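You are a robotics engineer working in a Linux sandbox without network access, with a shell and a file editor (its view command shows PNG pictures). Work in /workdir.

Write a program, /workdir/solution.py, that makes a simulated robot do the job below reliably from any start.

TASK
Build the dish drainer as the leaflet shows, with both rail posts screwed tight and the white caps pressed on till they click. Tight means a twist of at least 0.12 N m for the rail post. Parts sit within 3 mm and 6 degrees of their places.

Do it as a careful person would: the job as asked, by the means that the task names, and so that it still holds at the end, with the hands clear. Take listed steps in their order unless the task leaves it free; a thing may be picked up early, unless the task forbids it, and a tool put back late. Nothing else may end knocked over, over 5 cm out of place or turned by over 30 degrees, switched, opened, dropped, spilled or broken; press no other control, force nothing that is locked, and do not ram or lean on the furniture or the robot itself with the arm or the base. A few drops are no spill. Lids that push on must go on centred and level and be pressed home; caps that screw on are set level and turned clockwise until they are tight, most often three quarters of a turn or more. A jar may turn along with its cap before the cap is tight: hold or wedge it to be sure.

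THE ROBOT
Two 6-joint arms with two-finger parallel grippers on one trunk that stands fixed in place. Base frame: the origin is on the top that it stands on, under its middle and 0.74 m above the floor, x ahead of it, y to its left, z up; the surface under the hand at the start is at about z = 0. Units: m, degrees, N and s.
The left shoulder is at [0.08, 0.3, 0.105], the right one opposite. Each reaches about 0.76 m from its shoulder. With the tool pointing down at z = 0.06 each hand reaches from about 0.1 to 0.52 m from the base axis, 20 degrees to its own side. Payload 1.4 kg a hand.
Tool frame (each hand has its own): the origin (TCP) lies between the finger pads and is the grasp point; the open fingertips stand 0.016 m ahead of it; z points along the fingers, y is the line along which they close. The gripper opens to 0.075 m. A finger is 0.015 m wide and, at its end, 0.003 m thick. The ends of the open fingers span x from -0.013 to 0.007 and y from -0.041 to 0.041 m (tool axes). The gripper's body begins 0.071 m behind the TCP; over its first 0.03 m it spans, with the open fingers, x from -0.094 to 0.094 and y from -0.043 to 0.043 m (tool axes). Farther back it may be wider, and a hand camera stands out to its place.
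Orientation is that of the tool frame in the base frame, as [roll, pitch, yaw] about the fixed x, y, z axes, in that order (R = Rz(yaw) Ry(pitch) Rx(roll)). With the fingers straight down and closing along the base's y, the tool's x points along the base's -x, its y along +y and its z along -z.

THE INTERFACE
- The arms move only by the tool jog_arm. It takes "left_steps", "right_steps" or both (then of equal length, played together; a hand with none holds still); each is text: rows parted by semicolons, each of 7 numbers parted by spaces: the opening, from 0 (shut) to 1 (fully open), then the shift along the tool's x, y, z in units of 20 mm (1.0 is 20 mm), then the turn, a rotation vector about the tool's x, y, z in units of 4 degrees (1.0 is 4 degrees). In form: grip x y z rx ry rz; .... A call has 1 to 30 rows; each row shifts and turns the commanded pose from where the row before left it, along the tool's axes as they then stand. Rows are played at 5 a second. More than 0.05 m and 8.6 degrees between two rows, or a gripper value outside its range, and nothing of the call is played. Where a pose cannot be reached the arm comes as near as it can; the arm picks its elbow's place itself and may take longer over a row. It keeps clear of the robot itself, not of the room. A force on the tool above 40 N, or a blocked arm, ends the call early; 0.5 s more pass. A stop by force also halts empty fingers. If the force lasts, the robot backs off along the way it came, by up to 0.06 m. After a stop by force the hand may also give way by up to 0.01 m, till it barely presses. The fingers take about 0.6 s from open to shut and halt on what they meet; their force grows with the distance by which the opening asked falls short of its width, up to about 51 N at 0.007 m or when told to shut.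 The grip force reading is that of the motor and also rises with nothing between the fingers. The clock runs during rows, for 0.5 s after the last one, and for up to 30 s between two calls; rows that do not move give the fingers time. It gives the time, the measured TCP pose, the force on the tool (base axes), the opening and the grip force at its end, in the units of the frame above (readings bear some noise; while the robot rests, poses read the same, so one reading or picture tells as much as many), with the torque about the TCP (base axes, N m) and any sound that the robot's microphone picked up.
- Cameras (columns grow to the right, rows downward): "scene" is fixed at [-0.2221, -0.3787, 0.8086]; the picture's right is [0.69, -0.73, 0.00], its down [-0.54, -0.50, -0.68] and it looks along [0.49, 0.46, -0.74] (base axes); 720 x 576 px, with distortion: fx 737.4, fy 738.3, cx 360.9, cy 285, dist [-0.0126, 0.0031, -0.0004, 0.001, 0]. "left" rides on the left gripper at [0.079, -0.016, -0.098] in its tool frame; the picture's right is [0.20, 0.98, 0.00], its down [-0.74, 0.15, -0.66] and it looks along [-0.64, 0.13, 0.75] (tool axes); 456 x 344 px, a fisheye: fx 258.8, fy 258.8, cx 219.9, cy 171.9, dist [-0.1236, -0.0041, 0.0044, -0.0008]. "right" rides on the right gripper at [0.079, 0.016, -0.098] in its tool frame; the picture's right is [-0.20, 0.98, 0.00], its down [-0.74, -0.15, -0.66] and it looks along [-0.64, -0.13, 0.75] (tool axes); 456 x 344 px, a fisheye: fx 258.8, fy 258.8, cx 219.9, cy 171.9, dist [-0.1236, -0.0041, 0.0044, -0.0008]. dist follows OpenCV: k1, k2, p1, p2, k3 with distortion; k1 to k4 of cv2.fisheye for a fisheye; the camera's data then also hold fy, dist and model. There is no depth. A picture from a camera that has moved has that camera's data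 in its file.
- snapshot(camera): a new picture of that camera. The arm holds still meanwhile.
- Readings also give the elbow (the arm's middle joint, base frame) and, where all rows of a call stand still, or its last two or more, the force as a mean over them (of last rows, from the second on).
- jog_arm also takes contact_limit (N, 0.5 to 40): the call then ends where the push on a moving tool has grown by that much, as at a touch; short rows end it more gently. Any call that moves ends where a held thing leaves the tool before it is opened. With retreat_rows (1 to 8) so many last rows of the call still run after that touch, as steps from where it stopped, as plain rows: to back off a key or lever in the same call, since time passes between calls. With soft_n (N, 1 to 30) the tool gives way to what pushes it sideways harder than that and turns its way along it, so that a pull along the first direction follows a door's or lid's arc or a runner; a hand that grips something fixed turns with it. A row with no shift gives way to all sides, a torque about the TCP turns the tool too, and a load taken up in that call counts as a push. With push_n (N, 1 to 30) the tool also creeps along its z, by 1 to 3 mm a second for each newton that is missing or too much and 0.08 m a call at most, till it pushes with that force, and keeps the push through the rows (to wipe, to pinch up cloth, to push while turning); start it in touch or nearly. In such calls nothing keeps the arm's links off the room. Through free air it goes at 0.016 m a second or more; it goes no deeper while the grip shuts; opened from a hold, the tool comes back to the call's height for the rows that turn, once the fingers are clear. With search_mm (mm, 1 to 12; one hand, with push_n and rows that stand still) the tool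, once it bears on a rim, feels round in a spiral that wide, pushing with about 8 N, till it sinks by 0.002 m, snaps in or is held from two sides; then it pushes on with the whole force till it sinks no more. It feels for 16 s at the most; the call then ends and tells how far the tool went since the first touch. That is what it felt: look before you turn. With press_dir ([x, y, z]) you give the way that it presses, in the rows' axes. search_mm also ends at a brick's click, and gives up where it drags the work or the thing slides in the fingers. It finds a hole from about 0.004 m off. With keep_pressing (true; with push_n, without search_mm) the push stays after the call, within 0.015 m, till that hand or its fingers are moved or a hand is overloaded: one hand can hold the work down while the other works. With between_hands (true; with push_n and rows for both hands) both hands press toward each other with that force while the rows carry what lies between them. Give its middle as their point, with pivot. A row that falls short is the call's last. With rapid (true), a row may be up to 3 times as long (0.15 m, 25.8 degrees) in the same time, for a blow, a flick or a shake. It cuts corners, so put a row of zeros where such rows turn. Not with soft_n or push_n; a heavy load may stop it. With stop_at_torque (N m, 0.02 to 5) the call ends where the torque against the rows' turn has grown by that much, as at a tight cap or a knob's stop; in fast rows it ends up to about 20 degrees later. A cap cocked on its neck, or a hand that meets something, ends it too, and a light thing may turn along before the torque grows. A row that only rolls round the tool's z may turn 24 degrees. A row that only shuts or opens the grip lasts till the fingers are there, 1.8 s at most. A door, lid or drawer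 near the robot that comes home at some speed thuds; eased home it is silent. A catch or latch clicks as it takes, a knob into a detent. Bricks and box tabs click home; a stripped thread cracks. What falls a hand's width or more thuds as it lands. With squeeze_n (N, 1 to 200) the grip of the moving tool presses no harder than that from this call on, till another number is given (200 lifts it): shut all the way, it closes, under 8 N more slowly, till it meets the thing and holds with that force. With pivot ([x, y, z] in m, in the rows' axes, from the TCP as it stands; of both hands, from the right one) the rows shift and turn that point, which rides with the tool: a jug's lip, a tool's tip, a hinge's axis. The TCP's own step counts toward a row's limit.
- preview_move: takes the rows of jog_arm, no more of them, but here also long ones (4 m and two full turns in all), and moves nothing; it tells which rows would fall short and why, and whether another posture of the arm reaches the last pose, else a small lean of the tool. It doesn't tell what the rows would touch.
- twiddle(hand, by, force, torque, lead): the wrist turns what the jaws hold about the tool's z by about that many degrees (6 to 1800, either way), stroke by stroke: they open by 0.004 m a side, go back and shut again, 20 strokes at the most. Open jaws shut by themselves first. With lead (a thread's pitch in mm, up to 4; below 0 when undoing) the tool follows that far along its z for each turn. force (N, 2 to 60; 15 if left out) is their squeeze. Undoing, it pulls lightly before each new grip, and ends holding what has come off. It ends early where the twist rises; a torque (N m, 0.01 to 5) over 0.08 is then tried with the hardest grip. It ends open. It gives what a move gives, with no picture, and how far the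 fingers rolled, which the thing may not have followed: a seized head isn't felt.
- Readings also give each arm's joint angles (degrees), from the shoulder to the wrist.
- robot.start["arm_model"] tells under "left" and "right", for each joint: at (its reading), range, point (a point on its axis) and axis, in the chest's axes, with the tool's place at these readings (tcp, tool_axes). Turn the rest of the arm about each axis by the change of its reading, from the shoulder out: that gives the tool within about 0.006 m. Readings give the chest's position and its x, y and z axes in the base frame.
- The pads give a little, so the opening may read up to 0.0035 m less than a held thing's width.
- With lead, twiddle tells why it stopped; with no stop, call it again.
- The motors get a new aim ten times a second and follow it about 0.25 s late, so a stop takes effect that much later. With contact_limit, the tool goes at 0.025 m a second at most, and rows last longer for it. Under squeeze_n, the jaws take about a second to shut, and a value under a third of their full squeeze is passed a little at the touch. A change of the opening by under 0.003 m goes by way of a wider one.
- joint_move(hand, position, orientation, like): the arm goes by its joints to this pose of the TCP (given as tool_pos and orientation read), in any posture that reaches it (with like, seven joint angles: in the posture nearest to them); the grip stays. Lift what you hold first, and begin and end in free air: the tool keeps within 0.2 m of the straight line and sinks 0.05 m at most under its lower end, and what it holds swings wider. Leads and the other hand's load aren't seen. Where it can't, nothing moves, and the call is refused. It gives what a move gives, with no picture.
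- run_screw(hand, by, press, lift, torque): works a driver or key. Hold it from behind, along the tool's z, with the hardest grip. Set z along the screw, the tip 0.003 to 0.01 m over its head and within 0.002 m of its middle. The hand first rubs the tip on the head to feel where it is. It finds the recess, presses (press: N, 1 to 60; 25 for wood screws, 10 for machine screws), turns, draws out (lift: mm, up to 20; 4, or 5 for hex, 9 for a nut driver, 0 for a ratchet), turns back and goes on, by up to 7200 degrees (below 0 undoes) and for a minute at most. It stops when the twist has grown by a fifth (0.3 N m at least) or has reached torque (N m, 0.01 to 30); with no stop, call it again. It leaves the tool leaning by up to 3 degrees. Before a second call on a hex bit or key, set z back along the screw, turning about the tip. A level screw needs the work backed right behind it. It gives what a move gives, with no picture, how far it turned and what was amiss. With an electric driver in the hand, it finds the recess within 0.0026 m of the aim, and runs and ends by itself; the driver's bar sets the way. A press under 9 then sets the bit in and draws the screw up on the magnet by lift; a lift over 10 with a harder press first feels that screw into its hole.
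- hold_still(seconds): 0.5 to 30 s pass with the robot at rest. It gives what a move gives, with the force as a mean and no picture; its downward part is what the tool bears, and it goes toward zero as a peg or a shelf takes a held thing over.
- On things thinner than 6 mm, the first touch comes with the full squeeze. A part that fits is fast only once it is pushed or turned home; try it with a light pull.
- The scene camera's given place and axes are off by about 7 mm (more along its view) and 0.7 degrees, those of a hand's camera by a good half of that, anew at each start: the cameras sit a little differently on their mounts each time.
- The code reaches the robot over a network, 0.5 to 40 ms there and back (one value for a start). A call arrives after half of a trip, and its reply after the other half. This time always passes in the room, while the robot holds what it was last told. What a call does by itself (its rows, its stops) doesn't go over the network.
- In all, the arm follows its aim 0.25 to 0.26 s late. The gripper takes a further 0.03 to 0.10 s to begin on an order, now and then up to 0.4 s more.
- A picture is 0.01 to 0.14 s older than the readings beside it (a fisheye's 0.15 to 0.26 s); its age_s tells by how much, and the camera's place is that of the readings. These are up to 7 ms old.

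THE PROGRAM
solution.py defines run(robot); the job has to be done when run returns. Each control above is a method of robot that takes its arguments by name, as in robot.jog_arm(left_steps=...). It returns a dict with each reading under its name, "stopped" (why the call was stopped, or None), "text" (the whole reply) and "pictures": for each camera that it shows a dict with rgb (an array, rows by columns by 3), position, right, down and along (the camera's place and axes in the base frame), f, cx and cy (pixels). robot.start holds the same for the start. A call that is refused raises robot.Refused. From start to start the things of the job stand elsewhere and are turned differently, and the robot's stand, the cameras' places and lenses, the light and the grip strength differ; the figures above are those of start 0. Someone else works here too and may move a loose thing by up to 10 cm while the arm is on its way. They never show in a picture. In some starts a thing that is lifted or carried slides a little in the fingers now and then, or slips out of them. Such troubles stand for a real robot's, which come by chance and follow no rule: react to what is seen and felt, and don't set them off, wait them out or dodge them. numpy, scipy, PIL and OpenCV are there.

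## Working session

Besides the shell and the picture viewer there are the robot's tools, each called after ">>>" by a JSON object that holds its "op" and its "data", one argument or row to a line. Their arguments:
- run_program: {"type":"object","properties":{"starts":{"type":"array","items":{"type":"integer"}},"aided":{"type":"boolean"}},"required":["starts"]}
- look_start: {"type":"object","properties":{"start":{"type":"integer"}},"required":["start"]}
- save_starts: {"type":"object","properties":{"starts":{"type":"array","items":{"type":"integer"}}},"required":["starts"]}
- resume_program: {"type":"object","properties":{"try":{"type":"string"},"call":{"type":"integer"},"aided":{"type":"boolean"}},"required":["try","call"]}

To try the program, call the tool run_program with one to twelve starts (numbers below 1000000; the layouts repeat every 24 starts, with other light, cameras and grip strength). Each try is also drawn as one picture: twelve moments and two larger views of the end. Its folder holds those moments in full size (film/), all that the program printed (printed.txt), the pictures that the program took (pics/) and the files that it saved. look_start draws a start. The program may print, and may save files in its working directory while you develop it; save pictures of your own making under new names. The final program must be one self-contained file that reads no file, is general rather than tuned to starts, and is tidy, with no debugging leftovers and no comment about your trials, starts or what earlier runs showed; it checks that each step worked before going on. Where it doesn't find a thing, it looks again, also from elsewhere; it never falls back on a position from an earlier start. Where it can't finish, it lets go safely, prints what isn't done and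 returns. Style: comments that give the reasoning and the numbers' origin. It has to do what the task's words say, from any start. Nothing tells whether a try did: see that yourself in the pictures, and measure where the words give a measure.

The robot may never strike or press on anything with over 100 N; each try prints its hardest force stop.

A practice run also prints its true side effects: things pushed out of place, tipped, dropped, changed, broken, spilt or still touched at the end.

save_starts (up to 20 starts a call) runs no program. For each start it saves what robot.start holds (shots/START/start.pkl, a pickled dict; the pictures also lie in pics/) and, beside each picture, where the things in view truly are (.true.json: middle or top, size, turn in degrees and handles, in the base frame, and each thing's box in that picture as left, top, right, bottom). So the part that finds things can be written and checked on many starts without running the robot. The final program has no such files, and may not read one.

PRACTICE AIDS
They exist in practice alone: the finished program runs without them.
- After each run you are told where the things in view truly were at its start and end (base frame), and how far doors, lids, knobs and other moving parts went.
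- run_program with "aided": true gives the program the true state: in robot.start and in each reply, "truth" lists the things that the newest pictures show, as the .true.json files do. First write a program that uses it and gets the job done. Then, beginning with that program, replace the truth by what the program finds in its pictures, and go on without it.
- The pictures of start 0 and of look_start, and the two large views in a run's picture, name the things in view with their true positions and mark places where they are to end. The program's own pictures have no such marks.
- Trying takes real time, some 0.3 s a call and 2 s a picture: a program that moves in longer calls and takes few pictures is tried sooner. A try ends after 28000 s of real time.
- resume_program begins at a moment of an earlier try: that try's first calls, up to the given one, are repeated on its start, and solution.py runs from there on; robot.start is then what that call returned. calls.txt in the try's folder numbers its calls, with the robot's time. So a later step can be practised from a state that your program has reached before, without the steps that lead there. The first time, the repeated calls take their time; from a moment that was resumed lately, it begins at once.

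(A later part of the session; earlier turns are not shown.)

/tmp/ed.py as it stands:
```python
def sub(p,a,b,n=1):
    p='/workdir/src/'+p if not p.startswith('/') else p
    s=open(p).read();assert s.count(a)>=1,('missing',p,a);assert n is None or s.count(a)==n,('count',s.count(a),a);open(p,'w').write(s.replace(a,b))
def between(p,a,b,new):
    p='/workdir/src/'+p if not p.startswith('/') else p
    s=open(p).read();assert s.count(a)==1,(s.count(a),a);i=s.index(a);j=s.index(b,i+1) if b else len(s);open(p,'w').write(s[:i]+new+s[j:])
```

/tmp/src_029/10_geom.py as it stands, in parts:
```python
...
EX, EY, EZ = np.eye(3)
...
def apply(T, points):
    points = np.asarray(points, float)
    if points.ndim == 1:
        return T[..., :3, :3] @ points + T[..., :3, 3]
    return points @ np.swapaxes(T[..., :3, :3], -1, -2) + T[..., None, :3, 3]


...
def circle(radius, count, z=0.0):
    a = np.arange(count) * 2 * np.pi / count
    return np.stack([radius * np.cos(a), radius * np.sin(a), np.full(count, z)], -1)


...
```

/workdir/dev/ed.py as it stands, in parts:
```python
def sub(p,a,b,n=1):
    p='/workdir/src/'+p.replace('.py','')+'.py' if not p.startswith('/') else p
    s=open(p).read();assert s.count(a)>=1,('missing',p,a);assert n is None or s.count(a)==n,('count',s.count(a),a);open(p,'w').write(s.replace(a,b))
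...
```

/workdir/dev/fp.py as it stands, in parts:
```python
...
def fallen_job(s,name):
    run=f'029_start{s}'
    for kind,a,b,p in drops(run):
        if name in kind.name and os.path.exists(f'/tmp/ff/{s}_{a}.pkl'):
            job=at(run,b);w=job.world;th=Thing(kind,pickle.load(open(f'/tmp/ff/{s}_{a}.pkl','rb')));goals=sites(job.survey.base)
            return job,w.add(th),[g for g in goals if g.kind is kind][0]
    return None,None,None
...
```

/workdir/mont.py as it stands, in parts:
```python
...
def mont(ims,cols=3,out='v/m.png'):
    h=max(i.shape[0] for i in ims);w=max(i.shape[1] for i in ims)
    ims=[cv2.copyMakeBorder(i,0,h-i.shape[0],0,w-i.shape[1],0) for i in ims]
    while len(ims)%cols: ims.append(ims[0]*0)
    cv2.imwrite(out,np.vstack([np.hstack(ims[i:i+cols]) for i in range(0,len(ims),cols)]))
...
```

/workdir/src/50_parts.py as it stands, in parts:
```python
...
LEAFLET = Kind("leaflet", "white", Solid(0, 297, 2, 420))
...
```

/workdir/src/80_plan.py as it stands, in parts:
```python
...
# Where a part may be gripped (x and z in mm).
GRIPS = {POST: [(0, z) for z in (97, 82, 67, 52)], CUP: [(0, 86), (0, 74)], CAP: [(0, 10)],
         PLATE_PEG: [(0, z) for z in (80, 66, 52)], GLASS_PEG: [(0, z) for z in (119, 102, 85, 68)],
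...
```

```bash
cd /workdir && cat dev/fp.py dev/smoke.py dev/mock.py dev/k2.py dev/d1.py
```

```text
# plans for the found fallen parts (one fallen part at a time)
exec(open('/workdir/dev/fc.py').read());exec(open('/workdir/dev/pl.py').read().split('\n',1)[1])
trace=print
def fallen_job(s,name):
    run=f'029_start{s}'
    for kind,a,b,p in drops(run):
        if name in kind.name and os.path.exists(f'/tmp/ff/{s}_{a}.pkl'):
            job=at(run,b);w=job.world;th=Thing(kind,pickle.load(open(f'/tmp/ff/{s}_{a}.pkl','rb')));goals=sites(job.survey.base)
            return job,w.add(th),[g for g in goals if g.kind is kind][0]
    return None,None,None
if len(sys.argv)>1:
  for name in sys.argv[1].split(','):
    for s in sys.argv[2:]:
        job,th,g=fallen_job(s,name)
        if not job: continue
        t=time.time();print(s,name,np.round(th.middle*1000),end=' ')
        try: c=job.planner.choose([th],g)
        except Setback as e: continue
        print(c.arm.side,'pitch %.0f cost %.1f'%(np.arctan2(c.hold[0,2],-c.hold[2,2])/DEG,job.planner.cost),'goal' if c.site is g else 'hole' if c.site.depth else 'table %.0f'%c.site.pose[2,2],'t %.0f'%(time.time()-t))
# whole job on the mock with stubbed vision; argv: start, failure rate
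exec(open('/workdir/dev/off.py').read());exec(open('/workdir/dev/mw.py').read())
import io,contextlib
s,rate=int(sys.argv[1]),float(sys.argv[2]);R=np.random.default_rng(s);bad=lambda k=1:R.random()<rate*k
Mock.preview_move=lambda s,**k:dict(text='')
_jm=Mock.joint_move;Mock.joint_move=lambda s,like=None,**k:_jm(s,**k)
w,base=mock_world(s);robot=w.arms[0].robot;_W=World;World=lambda r:w;un=w.unseen;w.unseen=_W(robot).unseen;Arm.find_mount=lambda *a:1;job=Job(robot);World=_W;w.unseen=un
job.survey.base=base;job.eyes.calibration=Calibration(w.arms,base.pose);job.eyes.grey={a:np.ones(3)*100 for a in w.arms}
_fit=Eyes.fit
def fit(s,t,*a,**k):
    if R.random()<.1: _fit(s,t,*a,**k)
    return t.pose,(0.2 if bad() else .9)
Eyes.fit=fit
_sh=Fitter.see_held
def sh(s,arm,v):
    l=arm.held.local
    if R.random()<.3: _sh(s,arm,v)
    arm.held.local=l
Fitter.see_held=sh;Survey.sight_base=lambda s,v:0 if bad(.3) else 1
Arm.grips=lambda s,k:not bad(.3)
_f=Survey.find
def find(s,kind,views,*a,**k):
    if R.random()<.3: _f(s,kind,views,*a,**k)
    return Thing(kind,flat_pose(*R.uniform([.15,-.2,0],[.22,.2,3]))@kind.rests()[0]) if kind in GRIPS else None
Survey.find=find
for n in('offer','press','start_thread'):
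    def mk(f): return lambda *a:(f(*a),not bad(2))[1]
    setattr(Fitter,n,mk(getattr(Fitter,n)))
Fitter.clicked=lambda s:not bad()
_n=Arm.note
def note(s,r): r=_n(s,r);s.twist=.3*(R.random()<.6);return r
Arm.note=note
o=io.StringIO();t=time.time()
try:
    with contextlib.redirect_stdout(o): m=job.build();job.persist(job.withdraw)
finally:
    open(f'/tmp/smoke{s}.txt','w').write(o.getvalue())
import collections;print(m,robot.st['clock'],len(robot.log),time.time()-t,collections.Counter(l for l in o.getvalue().split('\n') if l.startswith('Setb')))
class Mock:
    """Ideal kinematic robot (pictures are the start's)."""
    class Refused(Exception): pass
    def __init__(s,n):
        s.start=pickle.load(open(f'/workdir/shots/{n}/start.pkl','rb'));s.st={k:v for k,v in s.start.items() if k!='pictures'};s.st.update(stopped=None,text='');s.log=[0]
        s.T={h:pose(s.st[h+'_tool_pos'],Rotation.from_euler('xyz',s.st[h+'_orientation'],degrees=True).as_matrix()) for h in('left','right')}
        s.arm={h:Arm(s,h) for h in s.T};s.q={h:a.q.copy() for h,a in s.arm.items()}
    def rep(s,dt):
        s.st['clock']+=dt;s.log.append(0)
        for h in s.T:
            T=s.arm[h].frames(s.q[h])[-1]
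            s.st[h+'_tool_pos']=T[:3,3].tolist();s.st[h+'_orientation']=Rotation.from_matrix(T[:3,:3]).as_euler('xyz',degrees=True).tolist()
        return dict(s.st)
    def pull(s,h): a=s.arm[h].solve(s.T[h]);f,g=s.arm[h].loads(a);s.q[h]=np.clip(s.q[h],a-g-f,a-g+f)
    def jog_arm(s,**kw):
        for h in s.T:
            if h+'_steps' in kw:
                rows=kw[h+'_steps'].split(';')
                for row in rows:
                    v=np.array(row.split(),float);s.T[h]=s.T[h]@nudge(np.r_[v[1:4]*.02,v[4:]*4*DEG]);s.st[h+'_gripper_width']=v[0]*.075;s.pull(h)
        return s.rep(.5+.2*len(rows))
    def joint_move(s,hand,position,orientation):
        s.T[hand]=pose(position,Rotation.from_euler('xyz',orientation,degrees=True).as_matrix());s.pull(hand);return s.rep(1)
    def snapshot(s,camera): s.rep(0);s.snaps=getattr(s,'snaps',0)+1;return dict(pictures=s.start['pictures'])


# whole job, but go on after failures
TRIES = 8
def main(robot):
    job = G['j'] = resumed(robot.r, *FROM) if FROM else Job(robot)
    if not FROM: job.persist(job.survey.first_look)
    goals, bad = sites(job.survey.base), 0
    for count, goal in enumerate(goals):
        if any(p.fitted and goal.has(p) for p in job.world.of(goal.kind)): continue
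        checkpoint(job)
        if count and (goal.kind is not goals[count - 1].kind or goal.kind in (POST, CAP)): job.persist(job.survey.review)
        if not job.persist(job.advance, goal):
            trace('GAVE UP', goal.kind.name); job.persist(job.withdraw); bad += 1
            if bad > 1: break
    job.persist(job.withdraw); trace('END missing', bad, max(a.reply['clock'] for a in job.world.arms))


# drop test: lets go of parts in mid-carry and records the tours
def drop(job, goal, rng):
    w, f = job.world, job.fitter
    parts = sorted(w.of(goal.kind), key=lambda part: norm(part.middle[:2] - [0.15, 0.05]))
    carry = job.planner.plan(parts, goal)
    if not f.take(carry): return False
    arm, part = carry.arm, carry.part
    (cost,), (place,), _ = job.planner.stances(arm, part, carry.site, inverse(part.local)[None])
    w.rise(arm)
    path, gaps = w.shaft(arm, arm.joints_for(shift(z=0.035) @ place @ inverse(part.local)))
    q = w.paced(arm, *w.route(arm, path[-1])); k = min(rng.integers(4, 10), len(q) - 2)
    arm.jog(arm.rows(q[:k]) + arm.rows(np.r_[q[k:], q[-1:], q[-1:], q[-1:]], min(part.kind.width + 0.012, 0.075)))
    part.put(arm.true_pose(q[k]) @ part.local); arm.held = None; w.things.remove(part)
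    trace('DROPPED', goal.kind.name, part.middle * 1000)
    with suppress(Setback):
        for _ in islice(job.survey.tours(part.middle), 2): pass
    trace('TOURED')
    return True
def main(robot):
    job = G['j'] = Job(robot); job.persist(job.survey.first_look); rng = np.random.default_rng(int(abs(job.survey.base.pose[1, 3]) * 1e5))
    goals = sites(job.survey.base)
    for kind in (CUP, RAIL, POST, PLATE_PEG, GLASS_PEG, CAP):
        if job.world.of(kind): job.persist(drop, job, [g for g in goals if g.kind is kind][0], rng)
    job.eyes.tour(job.survey.cells, 10); trace('LAST')
    job.persist(job.withdraw); robot.snapshot(camera='scene')
TRIES = 5
```

```bash
cd /workdir && grep -n "SETBACK\|Setback\|GAVE" runs/027_start13/out.txt | head -20; cat dev/t.sh; python3 - <<'E'
import re,glob,numpy as np
# last 'pressed' line before each release, for pegs
rows=[]
for f in sorted(glob.glob('/workdir/runs/02[67]_start*/out.txt')):
    L=open(f).read().split('\n');kind=None;last=None
    for i,l in enumerate(L):
        m=re.search(r'(plate peg|glass peg|cutlery cup|cloth rail|rail post|cap) (left|right) pitch',l)
        if m: kind=m.group(1);last=None
        if ' pressed ' in l: last=(i,l)
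        if ' seated ' in l and last and 'peg' in kind:
            v=np.array(re.search(r'\[(.*?)\]',last[1][last[1].index('pressed'):]).group(1).split(),float)
            rows.append((f.split('/')[3],last[0],kind,v,l.strip()[:60]));last=None
print(len(rows))
for r in rows:
    if abs(r[3][2])>2.5 or np.hypot(*r[3][:2])>5: print(r)
E
```

```text
286:[445] SETBACK
287:Setback: the plate peg is not seen to sit in its place.
372:[552] SETBACK
373:Setback: the plate peg is not seen to sit in its place.
436:[626] SETBACK
437:Setback: the plate peg does not show where it was.
445:[647] SETBACK
446:Setback: the plate peg does not show where it was.
506:[736] SETBACK
507:Setback: the plate peg does not show where it was.
516:[760] SETBACK
517:Setback: the left arm was held up (stopped in row 3 (left hand): the arm was blocked (hand on something outside); the commanded pose is now the measured one).
519:[760] SETBACK
520:Setback: no grasp brings the plate peg to its place.
522:[760] SETBACK
523:Setback: no grasp brings the plate peg to its place.
525:[760] SETBACK
526:Setback: no grasp brings the plate peg to its place.
528:[760] SETBACK
529:Setback: no grasp brings the plate peg to its place.
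#!/bin/sh
# t.sh RUN A B [exclude regex]
awk -v a=$2 -v b=$3 '{ if (match($0,/^\[[0-9]+\]/)) n=substr($0,2,RLENGTH-2)+0; if (n>=a && n<=b) print }' /workdir/runs/$1/out.txt | grep -vE "SETBACK|${4:-XXXX}" | tr -s ' ' | cut -c1-150 | awk '!s[$0]++'
255
('026_start1', 442, 'plate peg', array([-0.77,  1.  , -6.35]), '[590]   seated 0.90 [ 0.02  0.03 -1.44] [-0.   -0.16]')
('026_start10', 312, 'plate peg', array([-3.74,  2.31, -2.52]), '[424]   seated 0.89 [ 0.02  0.03 -0.96] [ 0.07 -0.01]')
('026_start10', 489, 'glass peg', array([-0.52, -0.23,  2.52]), '[626]   seated 0.92 [ 0.03  0.   -0.39] [ 0.14 -0.01]')
('026_start6', 301, 'plate peg', array([-6.8 ,  2.22, -0.15]), '[411]   seated 0.89 [ 0.01  0.02 -0.18] [ 0.11 -0.2 ]')
('027_start11', 277, 'plate peg', array([-2.27,  0.46,  2.99]), '[444]   seated 0.93 [ 0.01 -0.01 -0.03] [ 0.17 -0.04]')
('027_start12', 247, 'plate peg', array([-4.19,  1.57, -2.79]), '[404]   seated 0.88 [ 0.03 -0.01 -0.13] [ 0.34 -0.13]')
('027_start12', 266, 'plate peg', array([-2.69,  1.88, -2.53]), '[426]   seated 0.89 [ 0.04 -0.   -0.34] [ 0.48 -0.08]')
('027_start12', 300, 'plate peg', array([-5.5 ,  2.08, -1.52]), '[466]   seated 0.86 [ 0.01  0.01 -1.04] [ 0.13 -0.01]')
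('027_start13', 277, 'plate peg', array([ 6.99, 12.63,  5.32]), '[433]   seated 0.47 [-0.    0.    0.99] [-0.12  0.05]')
('027_start13', 363, 'plate peg', array([6.68, 4.08, 1.81]), '[540]   seated 0.30 [0.   0.   0.91] [0.07 0.02]')
('027_start15', 265, 'plate peg', array([-4.93,  0.44, -2.56]), '[421]   seated 0.96 [ 0.02 -0.    0.04] [0.26 0.01]')
('027_start19', 288, 'plate peg', array([-3.51, -0.22, -3.22]), '[449]   seated 0.86 [ 0.01  0.02 -1.19] [-0. -0.]')
('027_start23', 299, 'plate peg', array([ 1.45,  4.03, -2.55]), '[475]   seated 0.89 [ 0.  -0.  -0.5] [-0.   -0.05]')
('027_start3', 225, 'plate peg', array([-3.21,  0.51,  4.31]), '[370]   seated 0.88 [-0.   -0.01  0.49] [ 0.   -0.06]')
('027_start3', 303, 'plate peg', array([-4.96,  2.43, -3.61]), '[464]   seated 0.89 [ 0.01  0.03 -0.44] [0.02 0.16]')
('027_start3', 428, 'plate peg', array([ 1.64,  3.31, -3.49]), '[610]   seated 0.76 [-0.    0.   -0.43] [-0.16  0.07]')
('027_start9', 288, 'plate peg', array([-4.13,  0.26, -4.72]), '[448]   seated 0.88 [ 0.02  0.02 -0.1 ] [ 0.26 -0.06]')
```

```bash
cd /workdir && dev/t.sh 027_start13 405 445 'settle|guess'; echo; dev/t.sh 027_start13 515 552 'settle|guess'
```

```text
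[406] base 89 89 0.62 [ 0.74 -0.04] 0.03
[406] held 0.77 [-0.25 4.13 0.12] [ 0. 0.06 -4.02]
[406] offer side 1 (-8, 0) give [-2.7 -1.1 3.53] [ 7.31 11.14] lever 89.75 K [0.16 0.05 0.42]
[411] end [-7.7 0.77 -2.36] [11.78 0.01] [ 0.46 -0.29 2.3 ]
[412] end [ 8.87 -0.09 -8.09] [10.81 -0.08] [-2. 3.61 0. ]
[413] end [ 7.5 -0.98 -8.3 ] [-1.29 0.59] [ 3.24 -3.45 6.5 ]
[414] pressed 6.00 [4.77 5.56 8.8 ] [0.15 0.77] [-0.6 1.8 8.1] False
[415] pressed 15.00 [5.4 5.86 9.18] [-0.54 0.64] [2.3 0.4 7.1] False
[416] pressed 21.10 [5.04 4.43 8.96] [-0.75 0.67] [ 3. -1.4 6.6] False
[420] base 93 93 1.13 [ 0.14 -0.18] -0.04
[420] held 0.70 [-3.6 2.3 0.1] [-0. 0.06 -1.9 ]
[420] offer side 1 (-6, 1.5) give [-2.95 -1.01 3.8 ] [ 7.1 10.85] lever 93.30 K [0.18 0.05 0.42]
[424] end [-6.49 1.86 -1.45] [11.96 -0.03] [ 0.84 -0.13 0.9 ]
[425] end [ 15.53 3.3 -11.6 ] [ 9.32 -0.55] [-1.97 4.25 -0.1 ]
[426] end [ 13.13 2.39 -11.9 ] [-2.29 -0.15] [ 3.05 -3.35 4.9 ]
[427] pressed 6.00 [ 6.58 12.59 6.02] [-0.38 0.64] [ 2.9 -1.7 5.5] False
[428] pressed 15.00 [ 6.41 12.46 5.48] [-0.33 0.36] [ 3.9 -1.2 5.7] False
[429] pressed 19.72 [ 6.99 12.63 5.32] [-0.91 0.04] [ 2.7 -0.9 6. ] False
[433] base 102 102 1.38 [-0.69 -0.15] 0.02
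[433] base 110 114 2.51 [-0.37 0.07] -0.03
[433] seated 0.47 [-0. 0. 0.99] [-0.12 0.05]
[445] base 94 95 1.37 [ 0.33 -0.14] -0.01
[445] base 108 111 5.00 [-0.36 0.25] 0.05
[445] base 128 132 13.71 [0.43 0.22] -0.00
[445] seated 0.46 [ 0.01 -0. 2.17] [-0.11 0.09]
Setback: the plate peg is not seen to sit in its place.
[445] locate plate peg [292.3 5.78 57.5 ]

[517] base 81 81 1.19 [-0.07 0.32] -0.19
[517] base 91 91 9.33 [-0.22 0.11] -0.04
[517] seated 0.77 [-0. 0.01 -0.42] [-0.09 0.15]
[518] plate peg left pitch 2.00 cost 2.81 [248.39 342.1 53.5 ] to [292.7 85.89 57.5 ] t 1019.20
[521] sight holder of the plate pegs 0.91 [294.98 315.36 10.61] [1.66 0.31] [-0.08 0. ]
[521] sight plate peg 0.89 [249.67 342.54 52.97] [-0.43 0.05] [-0.11 -0.26]
[523] at [-0.49 0.12 0.84] tips 72.56 [-1.6 0.9 0.3]
[524] gripped 10.50 57.20
[528] base 90 94 10.74 [-0.34 -0.55] -0.01
[528] held 0.83 [-14.04 4.35 0.11] [ 0. 0.06 -2.53]
[528] offer side 1 (-5, 0) give [-2.03 -0.42 2.39] [ 9.29 11.32] lever 95.10 K [0.13 0.04 0.53]
[533] end [-5.41 0.02 -3.41] [12.09 -0.14] [ 2.87 -3.62 1.3 ]
[534] end [ 18. 0.96 -10.51] [ 9.25 -0.61] [-3.21 3.24 -1. ]
[535] end [ 6.78 0.01 -15.41] [-1.2 -0.37] [ 2.74 -2.85 2.2 ]
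[536] pressed 6.00 [6.68 4.08 1.81] [-0.08 0.12] [ 0.4 -0.7 6.8] False
[540] base 98 101 0.33 [0.22 0.32] 0.07
[540] base 101 105 0.08 [0.01 0.05] 0.01
[540] seated 0.30 [0. 0. 0.91] [0.07 0.02]
[552] base 114 117 2.53 [-0.07 0.11] -0.09
[552] base 86 90 5.94 [-0.38 0.29] 0.06
[552] base 55 59 12.20 [-0.21 -0.09] 0.03
[552] seated 0.42 [-0.01 0.01 0.7 ] [-0.13 0.06]
Setback: the plate peg is not seen to sit in its place.
[552] locate plate peg [291.9 86. 57.5]
```

```bash
cd /workdir && cat dev/ed.py dev/pl.py dev/fc.py && python3 - <<'E'
exec(open('/workdir/dev/ed.py').read())
sub('80_plan',"CUP: [(0, 86), (0, 74)]","CUP: [(0, z) for z in (86, 74, 60, 45)]")
E
./build.sh dev/d1.py; (OMP_NUM_THREADS=1 python3 dev/fp.py cup 6 22 9 0 1 2 &  OMP_NUM_THREADS=1 python3 dev/fp.py cup 8 17 3 4 11 13; wait)
```

```text
def sub(p,a,b,n=1):
    p='/workdir/src/'+p.replace('.py','')+'.py' if not p.startswith('/') else p
    s=open(p).read();assert s.count(a)>=1,('missing',p,a);assert n is None or s.count(a)==n,('count',s.count(a),a);open(p,'w').write(s.replace(a,b))
def between(p,a,b,new):
    p='/workdir/src/'+p.replace('.py','')+'.py' if not p.startswith('/') else p
    s=open(p).read();assert s.count(a)==1,(s.count(a),a);i=s.index(a);j=s.index(b,i+1) if b else len(s);open(p,'w').write(s[:i]+new+s[j:])
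exec(open('/workdir/dev/off.py').read());exec(open('/workdir/dev/bel.py').read())
def show_plan(job,kind):
    w=job.world;g=[s for s in sites(job.survey.base) if s.kind is kind and not any(p.fitted and s.has(p) for p in w.of(kind))][0];t=time.time()
    try: c=job.planner.choose([p for p in w.of(kind) if not p.fitted],g)
    except Setback as e: print(e);return
    print(c.arm.side,'pitch',np.arctan2(c.hold[0,2],-c.hold[2,2])/DEG,apply(c.hold,PAD)*1000,'cost',job.planner.cost,'slant',None if c.place is None else (c.place@c.hold)[2,1],c.site is g,c.site.middle*1000,time.time()-t);return c
def who(w,arm,q,opening,lim=.02,ignore=()):
    centres,radii=arm.balls(q[None],opening);out=[]
    for t in w.around(arm,ignore):
        g=w.distances(centres,[t],0.1)[0]-radii
        if g.min()<lim: out.append((t.kind.name,*map(int,t.middle*1000),'ball',int(g.argmin()),round(float(g.min())*1000,1)))
        if arm.held:
            sk=apply(arm.true_pose(q)@arm.held.local,arm.held.kind.skin());d=w.distances(sk,[t],0.1).min()
            if d<lim: out.append(('held vs',t.kind.name,*map(int,t.middle*1000),round(float(d)*1000,1)))
    g=w.gaps(arm,q[None],opening,ignore)[0];out.append(('least',int(g.argmin()),round(float(g.min())*1000,1)))
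    return out
# exec: case(run,state,a,b) -> job at believed state, views of calls a..b; crops(V,point)
exec(open('/workdir/dev/off.py').read());exec(open('/workdir/dev/bel.py').read());exec(open('/workdir/dev/rv.py').read())
def case(run,state,a,b):
    job=at(run,state);V=log_views(job,beliefs(run)[0],a,b);job.eyes.views=V;return job,V
def crops(V,p,things=(),n=8,half=105,sc=1.5,cols=4):
    p=np.array(p,float);ims=[]
    for v in sorted([v for v in V if v.shows(v.project(p[None]))[0]],key=lambda v:norm(v.eye-p))[:n]:
        px=v.project(p[None])[0];ims.append(show(v,[v.project(t.kind.outline(t.pose,v.eye)[0]) for t in things],sc=sc,box=np.r_[px-half,px+half],text=v.call,gamma=.8))
    mont(ims,cols)
def truths(run,a,b,name):
    out={}
    for n,kw,r in beliefs(run)[0][a:b+1]:
        for t in (r.get('truth',[]) if isinstance(r,dict) else []):
            if name in t['name'] and t.get('tilt',0)>20: out[tuple(np.round(np.array(t['centre'])*1000))]=(t['name'],t['yaw'],t['tilt'])
    return out
import re
KINDS={k.name:k for k in GRIPS}
def drops(run):
    out=[]
    for l in open(rundir(run)+'/out.txt'):
        m=re.match(r'\[(\d+)\] DROPPED ([a-z ]+) \[(.*)\]',l)
        if m: out.append([KINDS[m[2]],int(m[1]),None,np.array(m[3].split(),float)*MM])
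        m=re.match(r'\[(\d+)\] TOURED',l)
        if m: out[-1][2]=int(m[1])
    return out
def true_drop(run,kind,a,b):
    log=beliefs(run)[0];job=at(run,b);best=None
    for n,kw,r in log[b:]:
        for t in (r.get('truth',[]) if isinstance(r,dict) else []):
            if kind.name in t['name'] and all(norm(p.middle-t['centre'])>.02 for p in job.world.of(kind)): return t
RUNS=sorted([os.path.basename(d) for d in glob.glob('/workdir/runs/029_*')],key=lambda r:int(r[9:]))
6 cup [147. -20.  28.] no plan [inf, inf, inf, inf] [0.4, 0.2]
22 cup [ 141. -274.   28.] no plan [inf, inf, inf, inf] [0.1, 0.6]
9 cup [ 583. -162.   28.] no plan [inf, inf, inf, inf] [0.2, 0.2]
0 cup [ 189. -154.   28.] right pitch -70 cost 16.8 table 0 t 6
1 cup [331. 168.  56.] left pitch 50 cost 2.9 goal t 0
2 cup [202.  -1.  44.] left pitch 58 cost 5.9 goal t 1
8 cup [287. -28.  28.] left pitch -78 cost 17.6 table 0 t 7
17 cup [ 226. -124.   28.] right pitch 74 cost 13.1 table 0 t 4
3 cup [243. -13.  50.] right pitch 26 cost 1.7 goal t 1
4 cup [434.  -9.  56.] left pitch 50 cost 3.4 goal t 0
11 cup [256. -62.  50.] right pitch 26 cost 1.6 goal t 1
13 cup [ 422. -280.   28.] right pitch 82 cost 14.9 table 0 t 5
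```

```bash
cd /workdir && cat > /tmp/a.py <<'E'
import sys;sys.argv=sys.argv[:1]
exec(open('/workdir/dev/fp.py').read())
def topmap(w,title,hl=None,sc=600):
    im=np.full((480,620,3),255,np.uint8)
    def px(p): return np.c_[310-p[:,1]*sc,400-p[:,0]*sc].astype(np.int32)
    for t in w.things[1:]:
        if t.kind is LEAFLET or t.kind.half[2]>.3: sk=t.skin;sk=sk[sk[:,2]<.12]
        else: sk=t.skin
        if len(sk)<3: continue
        c=(255,0,0) if t is hl else (0,0,0) if t.kind.colour else (130,130,130)
        cv2.polylines(im,[cv2.convexHull(px(sk))],True,c,1)
    if hl is not None: cv2.circle(im,tuple(map(int,px(apply(hl.pose,hl.kind.high*EZ)[None])[0])),4,(0,0,255),-1)
    cv2.putText(im,title,(5,20),0,.7,(0,0,0),2);return im
ims=[]
for s in (6,22,9,0,8,17):
    job,th,g=fallen_job(s,'cup');ims.append(topmap(job.world,str(s),th))
mont(ims,3)
E
python3 /tmp/a.py; sed -n 3,12p /tmp/a.py > dev/tm.py
```

```text
(no output)
```

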